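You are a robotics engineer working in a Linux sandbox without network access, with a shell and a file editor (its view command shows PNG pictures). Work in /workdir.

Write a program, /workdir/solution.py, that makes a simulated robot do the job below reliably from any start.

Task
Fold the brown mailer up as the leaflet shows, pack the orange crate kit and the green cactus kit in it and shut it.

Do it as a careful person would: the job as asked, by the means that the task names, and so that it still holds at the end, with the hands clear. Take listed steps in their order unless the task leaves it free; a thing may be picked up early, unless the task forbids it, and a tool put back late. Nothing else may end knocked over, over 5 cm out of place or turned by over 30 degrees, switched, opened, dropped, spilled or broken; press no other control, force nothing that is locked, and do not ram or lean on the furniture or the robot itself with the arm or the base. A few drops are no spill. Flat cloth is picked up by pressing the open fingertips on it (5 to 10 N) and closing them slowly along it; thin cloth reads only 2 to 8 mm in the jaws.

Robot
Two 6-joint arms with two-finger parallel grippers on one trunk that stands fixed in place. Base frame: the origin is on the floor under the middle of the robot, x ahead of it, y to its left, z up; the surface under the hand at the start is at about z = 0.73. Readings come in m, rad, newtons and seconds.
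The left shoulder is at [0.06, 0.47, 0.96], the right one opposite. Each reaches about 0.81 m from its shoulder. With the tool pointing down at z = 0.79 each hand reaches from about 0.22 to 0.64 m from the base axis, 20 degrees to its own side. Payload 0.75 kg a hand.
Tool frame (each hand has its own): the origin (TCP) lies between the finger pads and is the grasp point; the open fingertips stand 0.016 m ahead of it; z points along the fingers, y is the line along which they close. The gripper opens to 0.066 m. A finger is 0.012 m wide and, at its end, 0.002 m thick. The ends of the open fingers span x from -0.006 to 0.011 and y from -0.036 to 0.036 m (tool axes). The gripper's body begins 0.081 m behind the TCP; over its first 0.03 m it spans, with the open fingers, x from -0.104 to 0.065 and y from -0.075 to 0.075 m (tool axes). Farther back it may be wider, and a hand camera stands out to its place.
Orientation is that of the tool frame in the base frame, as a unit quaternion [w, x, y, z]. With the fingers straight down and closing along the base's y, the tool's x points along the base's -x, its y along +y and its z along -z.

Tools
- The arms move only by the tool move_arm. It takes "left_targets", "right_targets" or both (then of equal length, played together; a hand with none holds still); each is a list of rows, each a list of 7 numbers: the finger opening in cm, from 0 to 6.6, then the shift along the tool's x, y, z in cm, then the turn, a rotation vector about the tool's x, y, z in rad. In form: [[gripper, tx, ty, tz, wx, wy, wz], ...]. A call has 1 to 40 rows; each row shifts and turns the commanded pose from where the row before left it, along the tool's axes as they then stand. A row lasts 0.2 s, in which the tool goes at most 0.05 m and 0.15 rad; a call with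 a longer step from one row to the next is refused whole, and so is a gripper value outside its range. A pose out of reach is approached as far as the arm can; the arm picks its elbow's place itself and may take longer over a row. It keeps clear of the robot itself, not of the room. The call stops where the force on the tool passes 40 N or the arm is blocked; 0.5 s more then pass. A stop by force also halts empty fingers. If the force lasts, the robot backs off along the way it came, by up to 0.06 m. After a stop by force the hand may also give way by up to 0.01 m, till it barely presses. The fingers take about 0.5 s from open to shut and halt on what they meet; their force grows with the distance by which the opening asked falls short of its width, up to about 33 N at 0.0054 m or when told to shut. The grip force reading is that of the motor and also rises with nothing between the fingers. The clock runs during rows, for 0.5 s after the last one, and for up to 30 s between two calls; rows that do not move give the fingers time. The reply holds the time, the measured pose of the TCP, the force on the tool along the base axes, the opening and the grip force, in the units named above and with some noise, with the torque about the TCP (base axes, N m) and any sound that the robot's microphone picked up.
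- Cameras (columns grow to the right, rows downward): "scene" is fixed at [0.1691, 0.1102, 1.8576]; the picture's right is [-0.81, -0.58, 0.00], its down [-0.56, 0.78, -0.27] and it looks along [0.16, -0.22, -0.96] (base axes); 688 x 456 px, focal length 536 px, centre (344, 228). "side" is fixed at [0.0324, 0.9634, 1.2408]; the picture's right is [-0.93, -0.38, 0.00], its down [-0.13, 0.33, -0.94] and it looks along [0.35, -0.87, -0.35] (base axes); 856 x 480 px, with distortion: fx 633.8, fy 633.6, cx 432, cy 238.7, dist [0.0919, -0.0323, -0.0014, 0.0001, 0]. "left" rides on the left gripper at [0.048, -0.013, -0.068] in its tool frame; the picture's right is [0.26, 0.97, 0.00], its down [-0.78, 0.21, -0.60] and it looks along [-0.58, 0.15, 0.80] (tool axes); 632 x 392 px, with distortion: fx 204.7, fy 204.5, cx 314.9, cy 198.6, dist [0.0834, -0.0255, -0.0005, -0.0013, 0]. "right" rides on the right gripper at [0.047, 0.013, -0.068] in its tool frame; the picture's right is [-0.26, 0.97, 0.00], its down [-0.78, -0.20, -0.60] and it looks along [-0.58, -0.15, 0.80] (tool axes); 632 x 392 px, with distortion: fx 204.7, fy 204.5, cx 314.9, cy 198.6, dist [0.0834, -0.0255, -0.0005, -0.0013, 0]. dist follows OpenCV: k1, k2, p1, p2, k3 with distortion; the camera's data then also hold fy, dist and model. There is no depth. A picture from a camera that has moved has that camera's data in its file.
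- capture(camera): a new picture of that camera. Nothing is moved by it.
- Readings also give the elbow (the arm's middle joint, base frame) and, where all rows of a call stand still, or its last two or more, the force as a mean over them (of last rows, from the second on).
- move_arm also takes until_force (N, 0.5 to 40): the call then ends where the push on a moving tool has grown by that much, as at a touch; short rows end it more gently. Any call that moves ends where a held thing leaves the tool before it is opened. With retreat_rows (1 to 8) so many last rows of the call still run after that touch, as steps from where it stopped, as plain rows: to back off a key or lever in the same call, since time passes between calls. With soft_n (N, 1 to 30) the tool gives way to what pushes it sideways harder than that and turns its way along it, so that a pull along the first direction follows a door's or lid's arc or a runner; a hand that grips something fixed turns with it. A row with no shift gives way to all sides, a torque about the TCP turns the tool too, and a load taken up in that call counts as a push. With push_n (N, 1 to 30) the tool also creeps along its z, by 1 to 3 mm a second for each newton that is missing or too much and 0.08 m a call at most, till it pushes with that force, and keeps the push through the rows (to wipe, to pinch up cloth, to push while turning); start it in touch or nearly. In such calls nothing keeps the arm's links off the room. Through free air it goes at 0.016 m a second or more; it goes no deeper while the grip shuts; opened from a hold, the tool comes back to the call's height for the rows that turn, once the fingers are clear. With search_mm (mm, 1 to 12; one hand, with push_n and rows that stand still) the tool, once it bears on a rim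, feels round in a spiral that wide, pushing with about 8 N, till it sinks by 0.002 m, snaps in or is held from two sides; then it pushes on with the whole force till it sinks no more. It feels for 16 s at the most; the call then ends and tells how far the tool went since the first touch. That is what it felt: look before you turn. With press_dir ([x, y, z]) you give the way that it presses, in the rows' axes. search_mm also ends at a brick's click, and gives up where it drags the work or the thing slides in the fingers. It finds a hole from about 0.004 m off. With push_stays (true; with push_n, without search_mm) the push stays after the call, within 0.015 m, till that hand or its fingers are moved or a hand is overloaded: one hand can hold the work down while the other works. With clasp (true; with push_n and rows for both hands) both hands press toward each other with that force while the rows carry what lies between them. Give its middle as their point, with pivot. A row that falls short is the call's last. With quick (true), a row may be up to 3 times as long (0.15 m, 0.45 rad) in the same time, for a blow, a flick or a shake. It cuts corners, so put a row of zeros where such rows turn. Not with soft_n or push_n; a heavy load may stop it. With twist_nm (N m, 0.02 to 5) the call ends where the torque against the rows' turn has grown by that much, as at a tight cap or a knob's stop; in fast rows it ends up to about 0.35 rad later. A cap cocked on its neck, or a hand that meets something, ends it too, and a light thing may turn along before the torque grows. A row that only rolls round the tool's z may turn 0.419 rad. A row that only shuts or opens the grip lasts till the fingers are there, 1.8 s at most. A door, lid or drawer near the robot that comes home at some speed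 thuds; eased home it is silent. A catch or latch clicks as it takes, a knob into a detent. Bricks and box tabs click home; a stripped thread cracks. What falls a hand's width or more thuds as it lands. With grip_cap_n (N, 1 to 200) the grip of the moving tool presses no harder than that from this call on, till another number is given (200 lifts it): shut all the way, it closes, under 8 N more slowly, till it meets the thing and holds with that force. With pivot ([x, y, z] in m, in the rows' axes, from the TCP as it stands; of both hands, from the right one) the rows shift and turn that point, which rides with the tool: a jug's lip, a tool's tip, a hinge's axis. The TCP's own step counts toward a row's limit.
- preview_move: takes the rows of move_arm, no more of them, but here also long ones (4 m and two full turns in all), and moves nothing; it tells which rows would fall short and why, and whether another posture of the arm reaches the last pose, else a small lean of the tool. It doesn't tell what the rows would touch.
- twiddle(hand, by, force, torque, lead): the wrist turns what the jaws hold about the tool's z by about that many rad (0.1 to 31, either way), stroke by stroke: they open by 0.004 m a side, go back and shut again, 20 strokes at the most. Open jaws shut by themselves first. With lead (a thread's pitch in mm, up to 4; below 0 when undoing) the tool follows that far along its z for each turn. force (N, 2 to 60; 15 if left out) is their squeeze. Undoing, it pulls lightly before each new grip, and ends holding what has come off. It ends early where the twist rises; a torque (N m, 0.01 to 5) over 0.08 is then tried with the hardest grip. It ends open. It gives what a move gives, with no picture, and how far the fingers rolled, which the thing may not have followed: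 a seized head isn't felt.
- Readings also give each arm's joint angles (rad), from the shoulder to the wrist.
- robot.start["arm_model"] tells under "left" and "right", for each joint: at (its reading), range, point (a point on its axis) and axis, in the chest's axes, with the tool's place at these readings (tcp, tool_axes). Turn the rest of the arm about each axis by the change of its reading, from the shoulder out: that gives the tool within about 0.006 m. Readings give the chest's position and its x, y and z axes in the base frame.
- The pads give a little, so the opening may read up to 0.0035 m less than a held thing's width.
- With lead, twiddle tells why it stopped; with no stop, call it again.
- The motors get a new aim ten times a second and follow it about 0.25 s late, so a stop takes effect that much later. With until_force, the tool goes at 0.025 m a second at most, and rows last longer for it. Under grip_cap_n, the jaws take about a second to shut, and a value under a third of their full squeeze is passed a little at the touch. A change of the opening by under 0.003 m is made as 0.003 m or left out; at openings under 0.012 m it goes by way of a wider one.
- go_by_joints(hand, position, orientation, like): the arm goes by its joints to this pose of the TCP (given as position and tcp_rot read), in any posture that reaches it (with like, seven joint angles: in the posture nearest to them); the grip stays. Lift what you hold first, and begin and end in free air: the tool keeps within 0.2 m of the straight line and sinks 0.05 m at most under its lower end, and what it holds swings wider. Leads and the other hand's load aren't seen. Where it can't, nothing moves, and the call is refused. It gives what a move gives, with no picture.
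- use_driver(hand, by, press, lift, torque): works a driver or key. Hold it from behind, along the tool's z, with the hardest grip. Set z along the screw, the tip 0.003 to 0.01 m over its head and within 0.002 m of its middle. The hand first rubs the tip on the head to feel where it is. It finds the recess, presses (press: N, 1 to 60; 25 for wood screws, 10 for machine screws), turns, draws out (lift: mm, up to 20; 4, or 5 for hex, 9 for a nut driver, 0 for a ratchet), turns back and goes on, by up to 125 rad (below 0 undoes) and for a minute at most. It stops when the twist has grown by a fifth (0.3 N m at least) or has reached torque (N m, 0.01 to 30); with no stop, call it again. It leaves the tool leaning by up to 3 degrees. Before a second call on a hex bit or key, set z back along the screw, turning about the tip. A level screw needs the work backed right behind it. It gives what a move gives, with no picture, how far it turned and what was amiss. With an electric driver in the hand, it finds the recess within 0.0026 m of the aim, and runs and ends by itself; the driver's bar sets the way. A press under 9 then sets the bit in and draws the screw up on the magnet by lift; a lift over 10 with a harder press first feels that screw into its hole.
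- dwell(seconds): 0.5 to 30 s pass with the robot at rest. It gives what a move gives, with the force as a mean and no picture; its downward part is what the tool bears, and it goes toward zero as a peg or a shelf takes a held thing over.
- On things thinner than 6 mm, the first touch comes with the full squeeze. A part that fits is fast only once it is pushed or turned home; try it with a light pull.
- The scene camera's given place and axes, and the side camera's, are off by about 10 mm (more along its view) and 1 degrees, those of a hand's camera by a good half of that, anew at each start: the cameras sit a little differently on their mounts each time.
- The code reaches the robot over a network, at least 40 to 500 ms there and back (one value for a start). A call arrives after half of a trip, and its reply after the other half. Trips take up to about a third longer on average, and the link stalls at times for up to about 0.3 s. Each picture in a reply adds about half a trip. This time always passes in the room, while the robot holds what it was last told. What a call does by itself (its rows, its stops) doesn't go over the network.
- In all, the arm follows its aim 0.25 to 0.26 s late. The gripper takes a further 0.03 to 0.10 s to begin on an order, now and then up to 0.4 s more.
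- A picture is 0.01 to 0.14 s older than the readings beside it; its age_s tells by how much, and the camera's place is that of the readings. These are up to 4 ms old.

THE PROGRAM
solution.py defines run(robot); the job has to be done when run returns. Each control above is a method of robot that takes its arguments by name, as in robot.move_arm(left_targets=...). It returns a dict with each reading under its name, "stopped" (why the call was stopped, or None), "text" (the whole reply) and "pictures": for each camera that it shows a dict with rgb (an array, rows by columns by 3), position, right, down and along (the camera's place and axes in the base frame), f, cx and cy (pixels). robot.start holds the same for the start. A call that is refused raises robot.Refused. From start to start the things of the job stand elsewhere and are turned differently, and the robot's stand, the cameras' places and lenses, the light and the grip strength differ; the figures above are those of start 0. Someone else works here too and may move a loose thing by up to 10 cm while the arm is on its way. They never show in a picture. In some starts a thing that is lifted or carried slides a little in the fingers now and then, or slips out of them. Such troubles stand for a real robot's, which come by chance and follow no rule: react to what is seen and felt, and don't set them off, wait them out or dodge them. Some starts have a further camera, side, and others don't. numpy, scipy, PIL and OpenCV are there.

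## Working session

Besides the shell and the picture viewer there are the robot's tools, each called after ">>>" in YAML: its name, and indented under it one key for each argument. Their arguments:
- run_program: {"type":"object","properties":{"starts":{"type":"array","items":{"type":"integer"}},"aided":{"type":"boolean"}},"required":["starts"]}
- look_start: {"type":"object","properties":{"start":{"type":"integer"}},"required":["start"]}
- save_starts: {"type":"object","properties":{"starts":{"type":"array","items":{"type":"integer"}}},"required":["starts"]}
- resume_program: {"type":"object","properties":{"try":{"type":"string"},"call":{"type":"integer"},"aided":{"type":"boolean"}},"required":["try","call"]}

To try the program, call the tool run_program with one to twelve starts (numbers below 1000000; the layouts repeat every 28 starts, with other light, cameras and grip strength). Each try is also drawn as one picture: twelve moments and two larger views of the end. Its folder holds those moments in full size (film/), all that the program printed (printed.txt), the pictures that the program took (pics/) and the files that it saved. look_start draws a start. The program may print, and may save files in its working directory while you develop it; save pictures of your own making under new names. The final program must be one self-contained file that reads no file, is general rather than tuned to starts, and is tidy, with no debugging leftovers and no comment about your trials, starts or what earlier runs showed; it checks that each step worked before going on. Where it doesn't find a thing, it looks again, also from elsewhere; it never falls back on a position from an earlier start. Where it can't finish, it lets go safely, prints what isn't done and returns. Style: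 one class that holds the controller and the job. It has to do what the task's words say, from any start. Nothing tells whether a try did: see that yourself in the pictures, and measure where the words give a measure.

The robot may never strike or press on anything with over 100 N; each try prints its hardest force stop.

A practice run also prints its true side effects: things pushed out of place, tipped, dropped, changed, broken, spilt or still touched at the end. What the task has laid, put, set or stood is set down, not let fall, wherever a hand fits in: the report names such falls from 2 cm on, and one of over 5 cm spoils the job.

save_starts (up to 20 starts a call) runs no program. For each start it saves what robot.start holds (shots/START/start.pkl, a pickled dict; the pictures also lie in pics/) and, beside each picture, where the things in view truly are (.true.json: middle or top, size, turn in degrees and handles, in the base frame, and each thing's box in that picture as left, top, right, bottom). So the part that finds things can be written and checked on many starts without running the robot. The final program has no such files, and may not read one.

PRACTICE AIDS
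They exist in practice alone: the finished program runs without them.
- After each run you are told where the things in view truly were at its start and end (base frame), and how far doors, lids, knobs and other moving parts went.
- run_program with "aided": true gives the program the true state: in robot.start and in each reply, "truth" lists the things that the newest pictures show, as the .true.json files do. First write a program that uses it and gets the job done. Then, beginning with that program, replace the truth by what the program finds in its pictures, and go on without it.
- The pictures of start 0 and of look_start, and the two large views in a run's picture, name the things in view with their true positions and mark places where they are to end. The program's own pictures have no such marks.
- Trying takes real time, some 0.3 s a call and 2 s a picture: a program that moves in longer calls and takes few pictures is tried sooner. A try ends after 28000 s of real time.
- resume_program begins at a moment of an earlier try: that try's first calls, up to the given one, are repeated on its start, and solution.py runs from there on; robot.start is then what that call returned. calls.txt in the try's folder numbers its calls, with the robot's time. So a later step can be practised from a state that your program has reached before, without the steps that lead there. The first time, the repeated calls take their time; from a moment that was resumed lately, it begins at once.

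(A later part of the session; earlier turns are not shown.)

```bash
cd /workdir; ls; ls runs; cat dev/lib.py
```

```text
dev
pics
runs
shots
solution.py
start0
tmp
003_start6
004_start6
005_start6
006_start6
007_start6
008_start6
009_start34
009_start6
009_start62
010_start118
010_start34
010_start6
010_start62
010_start90
import numpy as np, pickle, cv2, time
from scipy.spatial.transform import Rotation as Ro
np.set_printoptions(precision=4,suppress=True,linewidth=170)
rad=np.radians
def Rq(q): return Ro.from_quat([q[1],q[2],q[3],q[0]]).as_matrix()
def rot(v): return Ro.from_rotvec(v).as_matrix()
def log(R): return Ro.from_matrix(R).as_rotvec()
def Rx(a): return rot([rad(a),0,0])
def Ry(a): return rot([0,rad(a),0])
def Rz(a): return rot([0,0,rad(a)])
def pose(p,R=np.eye(3)):
    T=np.eye(4); T[:3,:3]=R; T[:3,3]=p; return T
inv=np.linalg.inv
DOWN=np.diag([-1.,1,-1])
def unit(v): v=np.array(v,float); return v/np.linalg.norm(v)
def axes(z,y=None,x=None):
    z=unit(z)
    if y is not None:
        x=unit(np.cross(y,z)); y=np.cross(z,x)
    else:
        y=unit(np.cross(z,x)); x=np.cross(y,z)
    return np.stack([x,y,z],1)
def interp(A,B,s):
    return pose(A[:3,3]*(1-s)+B[:3,3]*s, A[:3,:3]@rot(s*log(A[:3,:3].T@B[:3,:3])))
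def project(p,P):
    d=np.asarray(P)-np.array(p['position'])
    z=d@np.array(p['along']); x=d@np.array(p['right'])/z; y=d@np.array(p['down'])/z
    if 'dist' in p:
        k1,k2,p1,p2,k3=p['dist']; r=x*x+y*y; s=1+k1*r+k2*r*r+k3*r**3
        x,y=x*s+2*p1*x*y+p2*(r+2*x*x),y*s+p1*(r+2*y*y)+2*p2*x*y
    return np.stack([p['cx']+p['f']*x,p['cy']+p.get('fy',p['f'])*y],-1)
SH={'left':np.array([.06,.47,.96]),'right':np.array([.06,-.47,.96])}
L1,L2,L3=.3058,.3,.1998
def ik(h,T):
    """waist, shoulder, elbow, roll, pitch, roll2 (own sign convention) and wrist reach"""
    w=T[:3,3]-L3*T[:3,2]-SH[h]; a=np.arctan2(w[1],w[0]); r=np.hypot(w[0],w[1]); d=np.hypot(r,w[2])
    c=np.clip((d*d-L1*L1-L2*L2)/(2*L1*L2),-1,1); e=np.arccos(c)
    s=np.arctan2(r,w[2])-np.arctan2(L2*np.sin(e),L1+L2*np.cos(e))
    F=rot([0,0,a])@rot([0,s+e,0]); M=F.T@T[:3,:3]
    q5=np.arccos(np.clip(M[2,2],-1,1)); q4=np.arctan2(M[1,2],M[0,2]); q6=np.arctan2(M[2,1],-M[2,0])
    return np.array([a,s-.1974,e,q4,q5,q6]),d
class Dev:
    def __init__(s,robot,state=None):
        s.r=robot; s.last=robot.start; s.log=[]; s.truth={}; s.pics={}
        s.cmd={h:s.meas(h) for h in SH}; s.gap={h:s.last[h+'_finger_gap'] for h in SH}
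        if state is not None: s.cmd,s.gap=state
        s.out=open('log.txt','w'); s.n=0
        s.note(robot.start,'start')
    def p(s,*a): print(*a,file=s.out,flush=True)
    def meas(s,h): return pose(s.last[h+'_position'],Rq(s.last[h+'_tcp_rot']))
    def note(s,r,tag):
        if 'left_position' in r: s.last=r
        for t in r.get('truth',[]): s.truth[t['name'].replace('brown mailer ','')]=t
        s.seen={t['name'].replace('brown mailer ',''):t for t in r.get('truth',[])}
        s.log.append(dict(tag=tag,cmd={h:s.cmd[h].copy() for h in SH},gap=dict(s.gap),**{k:v for k,v in r.items() if k not in('pictures','text')}))
        if r.get('stopped'): s.p('   STOPPED',r['stopped'])
        for l in r.get('text','').split('\n'):
            if any(w in l for w in('sound','heard','short','click')): s.p('   TEXT',l)
    def save(s): pickle.dump((s.log,s.pics),open('log.pkl','wb'))
    def pic(s,cam,name=None):
        r=s.r.capture(camera=cam); s.note(r,'pic'); p=r['pictures'][cam]
        name=name or f'{len(s.pics):02d}'; name+='_'+cam
        s.pics[name]=dict(p,truth=r.get('truth'),meas={h:s.meas(h) for h in SH},last={k:v for k,v in s.last.items() if k not in('pictures','text','truth')})
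        cv2.imwrite(f'p_{name}.png',p['rgb'][:,:,::-1]); return p
    def rows(s,h,Ts,gaps):
        out=[]
        for T,g in zip(Ts,gaps):
            D=inv(s.cmd[h])@T; out.append([float(np.clip(g*100,0,6.6)),*map(float,D[:3,3]*100),*map(float,log(D[:3,:3]))]); s.cmd[h]=T.copy(); s.gap[h]=g
        return out
    def path(s,h,wps,v=.15,w=.6):
        Ts=[];gs=[];A=s.cmd[h];g0=s.gap[h]
        for wp in wps:
            B,g=wp if isinstance(wp,tuple) else (wp,g0)
            n=int(max(1,np.ceil(np.linalg.norm(B[:3,3]-A[:3,3])/(v*.2)-1e-6),np.ceil(np.linalg.norm(log(A[:3,:3].T@B[:3,:3]))/(w*.2)-1e-6)))
            for i in range(1,n+1): Ts.append(interp(A,B,i/n)); gs.append(g0+(g-g0)*i/n)
            A=B;g0=g
        return Ts,gs
    def go(s,left=None,right=None,v=.15,w=.6,wait=0,**kw):
        P={h:s.path(h,x if isinstance(x,list) else [x],v,w) for h,x in(('left',left),('right',right)) if x is not None}
        n=max(len(p[0]) for p in P.values())+wait
        for h,(Ts,gs) in P.items():
            gs+= [gs[-1]]*(n-len(Ts)); Ts+=[Ts[-1]]*(n-len(Ts))
        for i in range(0,n,40):
            r=s.r.move_arm(**{h+'_targets':s.rows(h,Ts[i:i+40],gs[i:i+40]) for h,(Ts,gs) in P.items()},**kw); s.n+=1; s.note(r,'move')
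            if r['stopped']:
                for h in P: s.cmd[h]=s.meas(h)
                break
        return r
    def angles(s):
        return ' '.join(f"{''.join(w[0] for w in n.split()) if ' ' in n else n}={t['now']:.0f}" for n,t in sorted(s.seen.items()) if 'now' in t and abs(t['now'])>.5)
    def mailer(s):
        t=s.truth['brown mailer']; return pose([*t['centre'][:2],.73],Rz(t['yaw']))
    def rep(s,h,tag=''):
        M=s.meas(h);C=s.cmd[h];m=s.truth.get('brown mailer',{})
        s.p(tag,h[0],'p',np.round(M[:3,3]*1000,1),'e',np.round((M[:3,3]-C[:3,3])*1000,1),'r',np.round(np.degrees(log(M[:3,:3]@C[:3,:3].T)),1),'F',s.last[h+'_ft_force'],'g',s.last[h+'_finger_gap'],'|',m.get('centre'),m.get('yaw'),m.get('tilt'),s.angles())
def tipT(p,R,side=0,gap=0.):
    """TCP pose that puts a fingertip (side=+-1, 0: middle) at p"""
    return pose(np.array(p)-R@np.array([.002,side*gap/2,.016]),R)
def mm(*a): return np.array(a,float)/1000
def _reach(s,left=None,right=None,n=3,tol=.001,**kw):
    G={h:(x if isinstance(x,tuple) else (x,s.gap[h])) for h,x in(('left',left),('right',right)) if x is not None}
    s.go(**G,wait=1,**kw)
    for i in range(n):
        U={}
        for h,(T,g) in G.items():
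            e=T[:3,3]-s.meas(h)[:3,3]
            if np.linalg.norm(e)>tol:
                C=s.cmd[h].copy(); C[:3,3]+=e; U[h]=C
        if not U: break
        s.go(**U,wait=1)
Dev.reach=_reach
def resumed(robot,run):
    import glob
    L=pickle.load(open(glob.glob(f'/workdir/runs/{run:03d}_*')[0]+'/log.pkl','rb'))[0]
    L=[l for l in L if 'clock' in l]; l=min(L,key=lambda l:abs(l['clock']-robot.start['clock']))
    return Dev(robot,(l['cmd'],l['gap']))
def _q(s,tag=''):
    m=s.truth.get('brown mailer',{}); s.p(tag,'|',m.get('centre'),m.get('yaw'),m.get('tilt'),s.angles())
Dev.q=_q
def shift(T,v): T=T.copy(); T[:3,3]+=v; return T
def lean(az,el,rail='v',flip=1):
    """tool pointing toward azimuth az (deg), el below level; rail 'v': closing line in the vertical plane, 'h': level"""
    z=np.array([np.cos(rad(az))*np.cos(rad(el)),np.sin(rad(az))*np.cos(rad(el)),-np.sin(rad(el))]); s=flip*np.array([-np.sin(rad(az)),np.cos(rad(az)),0])
    return axes(z,x=s) if rail=='v' else axes(z,y=s)
def _press(s,N=8,**G):
    """G: hand=(pose touching the surface,gap)"""
    s.reach(**{h:(shift(T,[0,0,.008]),g) for h,(T,g) in G.items()},n=1)
    s.go(**{h:shift(s.cmd[h],[0,0,-.016]) for h in G},v=.04,wait=1)
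    U={}
    for h in G:
        n=N[h] if isinstance(N,dict) else N
        C=s.cmd[h].copy(); C[2,3]=s.meas(h)[2,3]-.005-n*.001; U[h]=C
        s.p('  touch',h,np.round((s.meas(h)[:3,3]-G[h][0][:3,3])*1000,1),'depth',round((s.meas(h)[2,3]-s.cmd[h][2,3])*1000,1))
    s.go(**U,v=.04)
Dev.press=_press
def _drag(s,h,M0,M1):
    R=M0[:3,:3]@DOWN if h=='right' and 0 else Rz(np.degrees(np.arctan2(M0[1,0],M0[0,0]))+90)@DOWN
    T=tipT((M0@[0,0,.003,1])[:3],R)
    s.go(**{h:(shift(T,[0,0,.06]),.066)},v=.25); s.press(6,**{h:(T,.066)})
    D=M1@inv(M0); goal=D@s.meas(h); s.go(**{h:D@s.cmd[h]},v=.1,wait=1)
    e=goal[:3,3]-s.meas(h)[:3,3]; e[2]=0; s.go(**{h:shift(s.cmd[h],e)},v=.1,wait=1); s.rep(h,'dragged')
    C=s.cmd[h].copy(); C[:2,3]=s.meas(h)[:2,3]; s.go(**{h:[C,shift(C,[0,0,.03]),shift(C,[0,0,.1])]},v=.1); s.rep(h,'lifted')
Dev.drag=_drag
```

```bash
cd /workdir; cat solution.py; cat dev/tile.py; ls tmp; cat shots/0/pics/000_scene.true.json | head -150
```

```text
import sys,os,re; sys.path.insert(0,'/workdir/dev')
from lib import *
def run(robot):
    d=Dev(robot); n=(int(os.getcwd().split('start')[-1])-6)//28
    try: A(d,robot,n)
    finally: d.save()
def plate(d,robot):
    for name,R in(('down',DOWN),('railx',Rz(90)@DOWN),('lean60',lean(0,60,'v',-1)),('side45',lean(90,45,'v',1))):
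        out=[]
        for z in (.735,.77,.80,.83,.86):
            T=tipT([.45,-.1,z],R); D=inv(d.cmd['right'])@T; v=R.T@[-.45,0,0]
            t=robot.preview_move(right_targets=[[0,*(D[:3,3]*100),*log(D[:3,:3])],[0,*(v*100),0,0,0]])['text']
            out.append(re.findall(r'row (\d): .*?short by ([\d.]+) m',t))
        d.p(name,out)
def lift(d,h,F,r,el,g,comp,v,tag):
    """F: frame at hinge, x outward"""
    R=lean(180,el,'v',1 if h=='right' else -1); sd=1 if R[2,1]<0 else -1
    t=lambda x,z:(F@tipT(mm(x,0,z),R,sd,g),g)
    d.go(**{h:(shift(t(r+15,0)[0],[0,0,.06]),g)},v=.25,w=.74)
    d.press(1,**{h:t(r+15,0)})
    u=F[:3,0]; p0=d.meas(h)[:3,3]
    d.go(**{h:shift(d.cmd[h],-u*(15+comp)/1000)},v=.06); C=d.cmd[h].copy(); p1=d.meas(h)[:3,3]
    d.go(**{h:[shift(C,u*a/1000+[0,0,b/1000]) for a,b in((0,20),(-5,38),(-14,54))]},v=v); p2=d.meas(h)[:3,3]
    d.q(f'{tag} el{el} g{g} comp{comp} v{v} slid {(p0-p1)@u*1000:.0f} top {(p1-p2)@u*1000:.0f},{(p2-p1)[2]*1000:.0f}')
    d.go(**{h:[shift(d.cmd[h],u*.04+[0,0,.035]),shift(d.cmd[h],u*.06+[0,0,.07])]},v=.2); d.q('     rel')
def A(d,robot,n):
    if n==0: plate(d,robot)
    el,g,comp=[(40,.066,25),(60,.066,25),(80,.066,25),(60,.066,12),(85,0,25)][n]
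    M=d.mailer(); H=M@tipT(mm(0,0,3),lean(0,65,'h'))
    d.go(left=(shift(H,[0,0,.05]),.03),right=shift(d.cmd['right'],[0,-.15,0]),v=.25); d.press(15,left=(H,.03))
    lift(d,'right',d.mailer()@pose(mm(158,0,0)),61.5,el,g,comp,.2,'inner')
    d.go(left=shift(d.cmd['left'],[0,0,.05]))
    H=d.mailer()@tipT(mm(-30,187,3),lean(0,55,'h'))
    d.go(left=(shift(H,[0,0,.03]),.03),v=.25); d.press(15,left=(H,.03))
    lift(d,'right',d.mailer()@pose(mm(77,187,0)),55,el,g,comp,.2,'wing')
    d.go(left=shift(d.cmd['left'],[0,0,.05]),right=shift(d.cmd['right'],[-.1,-.1,.03]),v=.25)
    H=d.mailer()@tipT(mm(0,0,3),lean(180,65,'h'))
    d.go(left=(tipT([.3,.25,.85],DOWN),.03),right=(shift(H,[0,-.05,.1]),.03),v=.25,w=.74); d.press(15,right=(H,.03))
    lift(d,'left',d.mailer()@pose(mm(-158,0,0),Rz(180)),61.5,el,g,comp,.06,'linner')
import cv2,numpy as np,sys,glob,os
def tile(files,cols,out='/workdir/tmp/a.png',w=632,crop=None):
    ims=[]
    for f in files:
        im=cv2.imread(f) if isinstance(f,str) else f
        if crop is not None: im=im[crop[1]:crop[3],crop[0]:crop[2]]
        im=cv2.resize(im,(w,int(im.shape[0]*w/im.shape[1])),interpolation=cv2.INTER_AREA if w<im.shape[1] else cv2.INTER_CUBIC)
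        if isinstance(f,str): cv2.putText(im,os.path.basename(f)[2:-4],(4,14),0,.5,(0,255,255),1)
        ims.append(im)
    H=max(i.shape[0] for i in ims); ims=[np.pad(i,((0,H-i.shape[0]),(0,0),(0,0))) for i in ims]
    while len(ims)%cols: ims.append(ims[0]*0)
    cv2.imwrite(out,np.vstack([np.hstack(ims[i:i+cols]) for i in range(0,len(ims),cols)]))
def lastrun(): return sorted(glob.glob('/workdir/runs/*'),key=lambda s:int(os.path.basename(s).split('_')[0]))[-1]
if __name__=='__main__':
    # tile.py run pattern[,pattern] cols width [crop]
    r=lastrun() if sys.argv[1]=='-' else glob.glob(f'/workdir/runs/{int(sys.argv[1]):03d}_*')[0]
    fs=[f for p in sys.argv[2].split(',') for f in sorted(glob.glob(f'{r}/p_{p}.png'),key=os.path.getmtime)]
    tile(fs,int(sys.argv[3]),w=int(sys.argv[4]),crop=list(map(int,sys.argv[5].split(','))) if len(sys.argv)>5 else None)
a.png
avg.npy
avg.py
g.py
j.py
m0.png
m1.png
m2.png
mont.py
ortho.py
pl.py
{"time_s": 0.0, "things": [{"name": "brown mailer", "centre": [0.333, -0.262, 0.731], "size": [0.176, 0.113, 0.003], "yaw": -72.0, "tilt": 0, "foot_top_z": [0.73, 0.733], "box": [343, 166, 416, 252]}, {"name": "orange crate kit", "centre": [0.326, 0.1, 0.738], "size": [0.085, 0.05, 0.017], "yaw": 3.0, "tilt": 0, "foot_top_z": [0.73, 0.747], "box": [258, 324, 307, 368]}, {"name": "brown mailer inside", "top": [0.337, -0.261, 0.733], "size": [0.132, 0.086], "yaw": -72.0}, {"name": "green cactus kit", "centre": [0.512, -0.007, 0.739], "size": [0.075, 0.045, 0.018], "yaw": -73.0, "tilt": 0, "foot_top_z": [0.73, 0.748], "box": [227, 232, 260, 273]}, {"name": "plant shelf board", "centre": [0.425, 0.574, 0.734], "size": [0.136, 0.03, 0.008], "yaw": -89.0, "tilt": 0, "foot_top_z": [0.73, 0.738]}, {"name": "plant shelf board", "centre": [0.486, 0.574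, 0.734], "size": [0.136, 0.03, 0.008], "yaw": -91.0, "tilt": 0, "foot_top_z": [0.73, 0.738]}, {"name": "plant shelf board", "centre": [0.547, 0.574, 0.734], "size": [0.136, 0.03, 0.008], "yaw": -90.0, "tilt": 0, "foot_top_z": [0.73, 0.738], "box": [50, 448, 67, 456]}, {"name": "brown mailer back wall", "centre": [0.417, -0.235, 0.731], "moves": "turns", "axis": [0.31, -0.95, 0.0], "pivot": [0.387, -0.244, 0.731], "now": -0.0, "shut_open": [90.0, 0.0], "box": [316, 159, 367, 236]}, {"name": "brown mailer right outer wall", "centre": [0.37, -0.376, 0.731], "moves": "turns", "axis": [-0.95, -0.31, 0.0], "pivot": [0.36, -0.346, 0.731], "now": -0.0, "shut_open": [90.0, 0.0], "box": [367, 146, 424, 180]}, {"name": "brown mailer front wall", "centre": [0.25, -0.289, 0.731], "moves": "turns", "axis": [-0.31, 0.95, 0.0], "pivot": [0.28, -0.279, 0.731], "now": 0.0, "shut_open": [90.0, 0.0], "box": [394, 181, 443, 260]}, {"name": "brown mailer right back ear", "centre": [0.45, -0.34, 0.731], "handles": [[0.452, -0.36, 0.731]], "moves": "turns", "axis": [-0.95, -0.31, 0.0], "pivot": [0.444, -0.315, 0.731], "now": 0.0, "shut_open": [90.0, 0.0], "box": [342, 141, 368, 166]}, {"name": "brown mailer right front ear", "centre": [0.285, -0.393, 0.731], "handles": [[0.294, -0.41, 0.731]], "moves": "turns", "axis": [-0.95, -0.31, 0.0], "pivot": [0.275, -0.37, 0.731], "now": -0.0, "shut_open": [90.0, 0.0], "box": [417, 161, 444, 189]}, {"name": "brown mailer right wall top", "centre": [0.381, -0.409, 0.731], "moves": "turns", "axis": [-0.95, -0.31, 0.0], "pivot": [0.38, -0.406, 0.731], "now": 0.0, "shut_open": [90.0, 0.0], "box": [377, 139, 423, 155]}, {"name": "brown mailer left outer wall", "centre": [0.297, -0.148, 0.731], "moves": "turns", "axis": [0.95, 0.31, 0.0], "pivot": [0.306, -0.178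, 0.731], "now": -0.0, "shut_open": [90.0, 0.0], "box": [334, 237, 394, 281]}, {"name": "brown mailer left back ear", "centre": [0.382, -0.131, 0.731], "handles": [[0.372, -0.113, 0.731]], "moves": "turns", "axis": [0.95, 0.31, 0.0], "pivot": [0.392, -0.154, 0.731], "now": 0.0, "shut_open": [90.0, 0.0], "box": [314, 227, 343, 257]}, {"name": "bare slate base", "centre": [0.487, 0.4, 0.738], "size": [0.15, 0.126, 0.016], "yaw": -90.0, "tilt": 0, "foot_top_z": [0.73, 0.746], "box": [70, 372, 174, 456]}]}
```

```bash
cd /workdir; ls start0/pics shots/0/pics pics runs/010_start6 runs/010_start6/film | head -80; cat runs/010_start6/log.txt
```

```text
pics:

runs/010_start6:
calls.txt
film
film.png
log.pkl
log.txt
pics
printed.txt
solution.py

runs/010_start6/film:
00_0s.png
01_6s.png
02_11s.png
03_17s.png
04_23s.png
05_29s.png
06_29s.png
07_34s.png
08_39s.png
09_46s.png
10_51s.png
11_54s.png

shots/0/pics:
000_left.json
000_left.png
000_left.true.json
000_right.json
000_right.png
000_right.true.json
000_scene.json
000_scene.png
000_scene.true.json
000_side.json
000_side.png
000_side.true.json

start0/pics:
000_left.json
000_left.png
000_right.json
000_right.png
000_scene.json
000_scene.png
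000_side.json
000_side.png
down [[('2', '0.232')], [('2', '0.197')], [('2', '0.186')], [('2', '0.181')], []]
railx [[('2', '0.251')], [('2', '0.234')], [('2', '0.222')], [('2', '0.025')], []]
lean60 [[('2', '0.297')], [('2', '0.292')], [('2', '0.258')], [('2', '0.223')], [('2', '0.037')]]
side45 [[('2', '0.236')], [('2', '0.201')], [('2', '0.201')], [('2', '0.197')], [('2', '0.059')]]
  touch left [ 4.2 -2.5 -0.4] depth 8.7
   STOPPED stopped in row 2 (left hand): the force on the tool passed its limit at 40 N (the readings are from after the stop); the commanded pose is now the measured one
  touch right [1.3 0.3 0. ] depth 9.7
   STOPPED stopped in row 4 (right hand): the force on the tool passed its limit at 40 N (the readings are from after the stop); the commanded pose is now the measured one
inner el40 g0.066 comp25 v0.2 slid 11 top 7,50 | [0.304, 0.003, 0.731] -81.0 0 
     rel | [0.304, 0.003, 0.732] -81.0 0 
  touch left [ 3.  -4.3  1.9] depth 12.7
  touch right [ 5.  -2.1  4.2] depth 11.9
wing el40 g0.066 comp25 v0.2 slid 14 top 43,27 | [0.31, -0.004, 0.732] -81.0 0 
     rel | [0.311, -0.004, 0.732] -81.0 0 
  touch right [3.7 5.8 5. ] depth 10.4
   STOPPED stopped in row 3 (left hand): the force on the tool passed its limit at 47 N (the readings are from after the stop); the commanded pose is now the measured one
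  touch left [-1.5 -0.6  4.3] depth 0.0
   STOPPED stopped in row 3 (left hand): the force on the tool passed its limit at 54 N (the readings are from after the stop); the commanded pose is now the measured one
linner el40 g0.066 comp25 v0.06 slid 4 top 5,50 | [0.316, 0.009, 0.731] -81.0 0 
     rel | [0.316, 0.009, 0.731] -81.0 0 
```

View /workdir/start0/pics/000_scene.png

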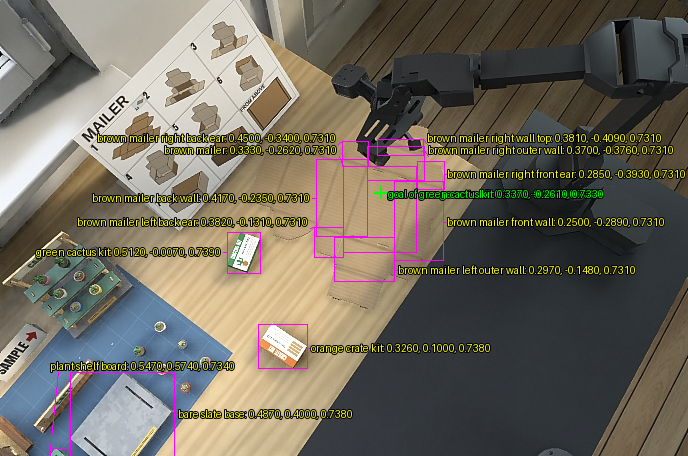

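View /workdir/start0/pics/000_side.png

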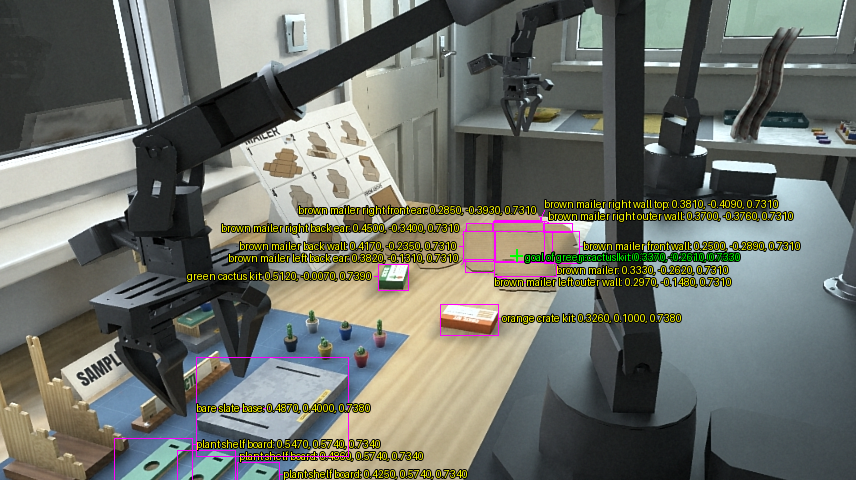

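```bash
cd /workdir; python3 -c "
import pickle,numpy as np
s=pickle.load(open('shots/6/start.pkl','rb'))
print(s.keys())
import json
print(json.dumps(s['arm_model']['right']))
print(s['text'][:1500] if 'text' in s else '')
"; cat runs/009_start62/solution.py; cat tmp/j.py
```

```text
dict_keys(['stopped', 'text', 'clock', 'left_position', 'left_tcp_rot', 'left_ft_force', 'left_moment', 'left_finger_gap', 'left_grasp_force', 'left_joint angles', 'left_elbow', 'right_position', 'right_tcp_rot', 'right_ft_force', 'right_moment', 'right_finger_gap', 'right_grasp_force', 'right_joint angles', 'right_elbow', 'chest position', 'chest axes', 'pictures', 'arm_model'])
{"at": [0.9526, 0.50178, 0.0, 1.03289, 0.00035, 1.62822, 0.94492], "range": [[-3.05433, 3.05433], [-1.81514, 1.22173], [0.0, 0.0], [0.03491, 3.10669], [-3.05433, 3.05433], [-1.8326, 2.19911], [-3.05433, 3.05433]], "point": [[0.06, -0.47, -0.0481], [0.06, -0.47, 0.0], [0.06, -0.47, 0.0], [0.1739, -0.3098, 0.2344], [0.2897, -0.147, 0.2416], [0.3476, -0.0655, 0.2452], [0.3463, -0.0673, 0.1405]], "axis": [[0.0, 0.0, 1.0], [-0.815, 0.5795, 0.0], [0.0, 0.0, 0.0], [-0.815, 0.5795, 0.0], [0.5791, 0.8144, 0.0361], [-0.815, 0.5795, 0.0003], [-0.0126, -0.0172, -0.9998]], "slides": [false, false, false, false, false, false, false], "tcp": [0.3452, -0.069, 0.0455], "tool_axes": [[-0.9999, -0.0068, 0.012], [-0.007, 0.9998, -0.0171], [-0.0118, -0.0172, -0.9998]]}
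clock: 0.0
left_position: [0.3962, 0.3186, 0.9971]
left_tcp_rot: [-0.009, 0.001, 1.0, 0.005]
left_ft_force: [0.9, 0.0, 0.1]
left_moment: [-0.01, -0.01, 0.01]
left_finger_gap: 0.066
left_grasp_force: 0.0
left_joint angles: [0.424, 0.065, 0.0, 1.703, -0.002, 1.396, 0.422]
left_elbow: [0.1322, 0.4381, 1.2559]
right_position: [0.3452, -0.0689, 1.0055]
right_tcp_rot: [-0.006, -0.003, 1.0, -0.009]
right_ft_force: [-0.4, 0.6, -0.6]
right_moment: [-0.01, 0.02, -0.01]
right_finger_gap: 0.066
right_grasp_force: 0.1
right_joint angles: [0.953, 0.503, 0.0, 1.033, 0.0, 1.628, 0.944]
right_elbow: [0.1739, -0.3102, 1.1941]
chest position: [0.0002, -0.0, 0.96]
chest axes: [[1.0, 0.0, 0.0], [0.0, 1.0, 0.0], [0.0, 0.0, 1.0]]
import sys,os; sys.path.insert(0,'/workdir/dev')
from lib import *
def run(robot):
    d=Dev(robot); n=int(os.getcwd().split('start')[-1])
    try: {6:A,34:B,62:C}[n](d,robot)
    finally: d.save()
def A(d,robot):
    d.drag('right',d.mailer(),pose([.375,0,.73],Rz(-90))); M=d.mailer()
    H=M@tipT(mm(-50,30,3),lean(-20,58,'h'))
    R=lean(90,65,'v',-1); sd=1 if R[2,1]<0 else -1
    t=lambda r,a,R=R,g=.066,x=-25:(M@tipT(mm(x,-56.5-r*np.cos(rad(a)),r*np.sin(rad(a))),R,sd,g),g)
    d.go(left=(shift(H,[0,0,.05]),.03),right=(shift(t(78,0)[0],[0,0,.05]),.066),v=.25)
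    d.press(dict(left=12,right=2),left=(H,.03),right=t(78,0)); d.rep('right')
    d.go(right=shift(d.cmd['right'],M[:3,1]*.032),v=.04,wait=1); d.rep('right')
    for a in (10,25,40,55):
        d.go(right=t(48,a),v=.04); d.rep('right',a)
    d.go(right=[t(85,55),t(95,30)],v=.1,wait=1); d.q('rel'); d.pic('side')
    R2=lean(90,55,'v',-1); t2=lambda r,a:t(r,a,R2,0,30)
    d.go(right=[t2(90,20),t2(80,3)],v=.1); d.rep('right')
    d.go(right=t2(45,5),v=.1); d.rep('right')
    for a in (30,60,90,115,150):
        d.go(right=[t2(45,b) for b in np.linspace(a-30,a,3)],v=.1,wait=1); d.q(f'push {a}')
        d.go(right=[t2(45,a-25),t2(50,max(a-60,5)),t2(70,max(a-90,5))],v=.15,wait=1); d.q('   rel')
    d.pic('side')
    for hold in (0.5,10):
        d.go(right=[t2(45,b) for b in (70,100,125,150)],v=.1); d.note(robot.dwell(seconds=hold),'d'); d.q(f'held {hold}')
        d.go(right=[t2(45,125),t2(50,90),t2(70,60)],v=.15,wait=1); d.q('   rel')
def B(d,robot):
    d.drag('right',d.mailer(),pose([.33,0,.73],Rz(-90))); M=d.mailer()
    H=M@tipT(mm(0,187,3),lean(0,50,'h'))
    R=lean(180,72,'v',1)
    t=lambda r,a,R=R,g=0:(M@tipT(mm(77+r*np.cos(rad(a)),187,r*np.sin(rad(a))),R,0,g),g)
    d.go(left=(shift(H,[0,0,.05]),.03),right=(shift(t(70,0)[0],[0,0,.05]),0),v=.25)
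    d.press(dict(left=12,right=2),left=(H,.03),right=t(70,0)); d.rep('right')
    d.go(right=shift(d.cmd['right'],-M[:3,0]*.032),v=.04,wait=1); d.rep('right')
    for a in (10,25,40,55):
        d.go(right=t(40,a),v=.04); d.rep('right',a)
    d.go(right=[t(80,55),t(95,30)],v=.1,wait=1); d.q('rel'); d.pic('side')
    R2=lean(180,45,'v',1); t2=lambda r,a:t(r,a,R2,0)
    d.go(right=[t2(80,20),t2(70,3)],v=.1); d.rep('right')
    d.go(right=t2(40,5),v=.1); d.rep('right')
    for a in (60,90,120,150,170):
        d.go(right=[t2(40,b) for b in np.linspace(a-50,a,4)],v=.1,wait=1); d.q(f'push {a}')
        d.go(right=[t2(40,a-25),t2(45,max(a-60,5)),t2(60,max(a-100,5))],v=.15,wait=1); d.q('   rel')
    d.pic('side')
def C(d,robot):
    rs=np.random.RandomState(0); M=d.mailer()
    for el in (60,50,45,40):
        T=tipT([.24,0,.735],lean(0,el,'v',-1)); D=inv(d.cmd['right'])@T
        d.p(el,robot.preview_move(right_targets=[[0,*(D[:3,3]*100),*log(D[:3,:3])]])['text'])
    for i,(az,el,rail,fl,z) in enumerate([(0,90,'h',1,.12),(0,90,'h',1,.04),(70,60,'h',1,.06),(90,45,'v',1,.05),(90,45,'v',-1,.05),(30,70,'v',1,.1),(90,55,'h',-1,.1),(60,90,'h',-1,.1)]):
        G={'right':tipT([.36,-.11,.73+z],lean(az,el,rail,fl)),'left':tipT([.36,.13,.73+z],lean(-az,el,rail,fl if rail=='h' else -fl))}
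        if i==7: G['right'][1,3]-=.04; G['left'][1,3]+=.04
        d.go(**G,v=.25,w=.74); d.note(robot.dwell(seconds=.6),'d')
        d.pic('left'); d.pic('right')
        for k in range(3):
            v=rs.randn(3); v*=rs.choice([.008,.025])/np.linalg.norm(v); v[2]=abs(v[2])*(1 if k==0 else -.5)
            d.go(**{h:shift(d.cmd[h],v) for h in G},v=.06,wait=1)
    d.pic('scene');d.pic('side')
    for k in range(4): d.note(robot.dwell(seconds=1.5),'d')
import sys; sys.path.insert(0,'/workdir/dev')
from lib import *
L,P=pickle.load(open('runs/004_start6/log.pkl','rb'))
h='right'; prev=None
for l in L[:34]:
    if h+'_position' not in l: continue
    q=np.array(l[h+'_joint angles'])[[0,1,3,4,5,6]]
    M=pose(l[h+'_position'],Rq(l[h+'_tcp_rot']))
    a,_=ik(h,M); b,_=ik(h,l['cmd'][h])
    if prev is None: print(q,a); prev=b
    print(np.round((b-prev)*1000).astype(int),np.round((a-b)*1000).astype(int),np.round((q-a)*1000).astype(int),l[h+'_ft_force']); prev=b
print(L[3]['left_joint angles'],ik('left',pose(L[3]['left_position'],Rq(L[3]['left_tcp_rot']))))
```

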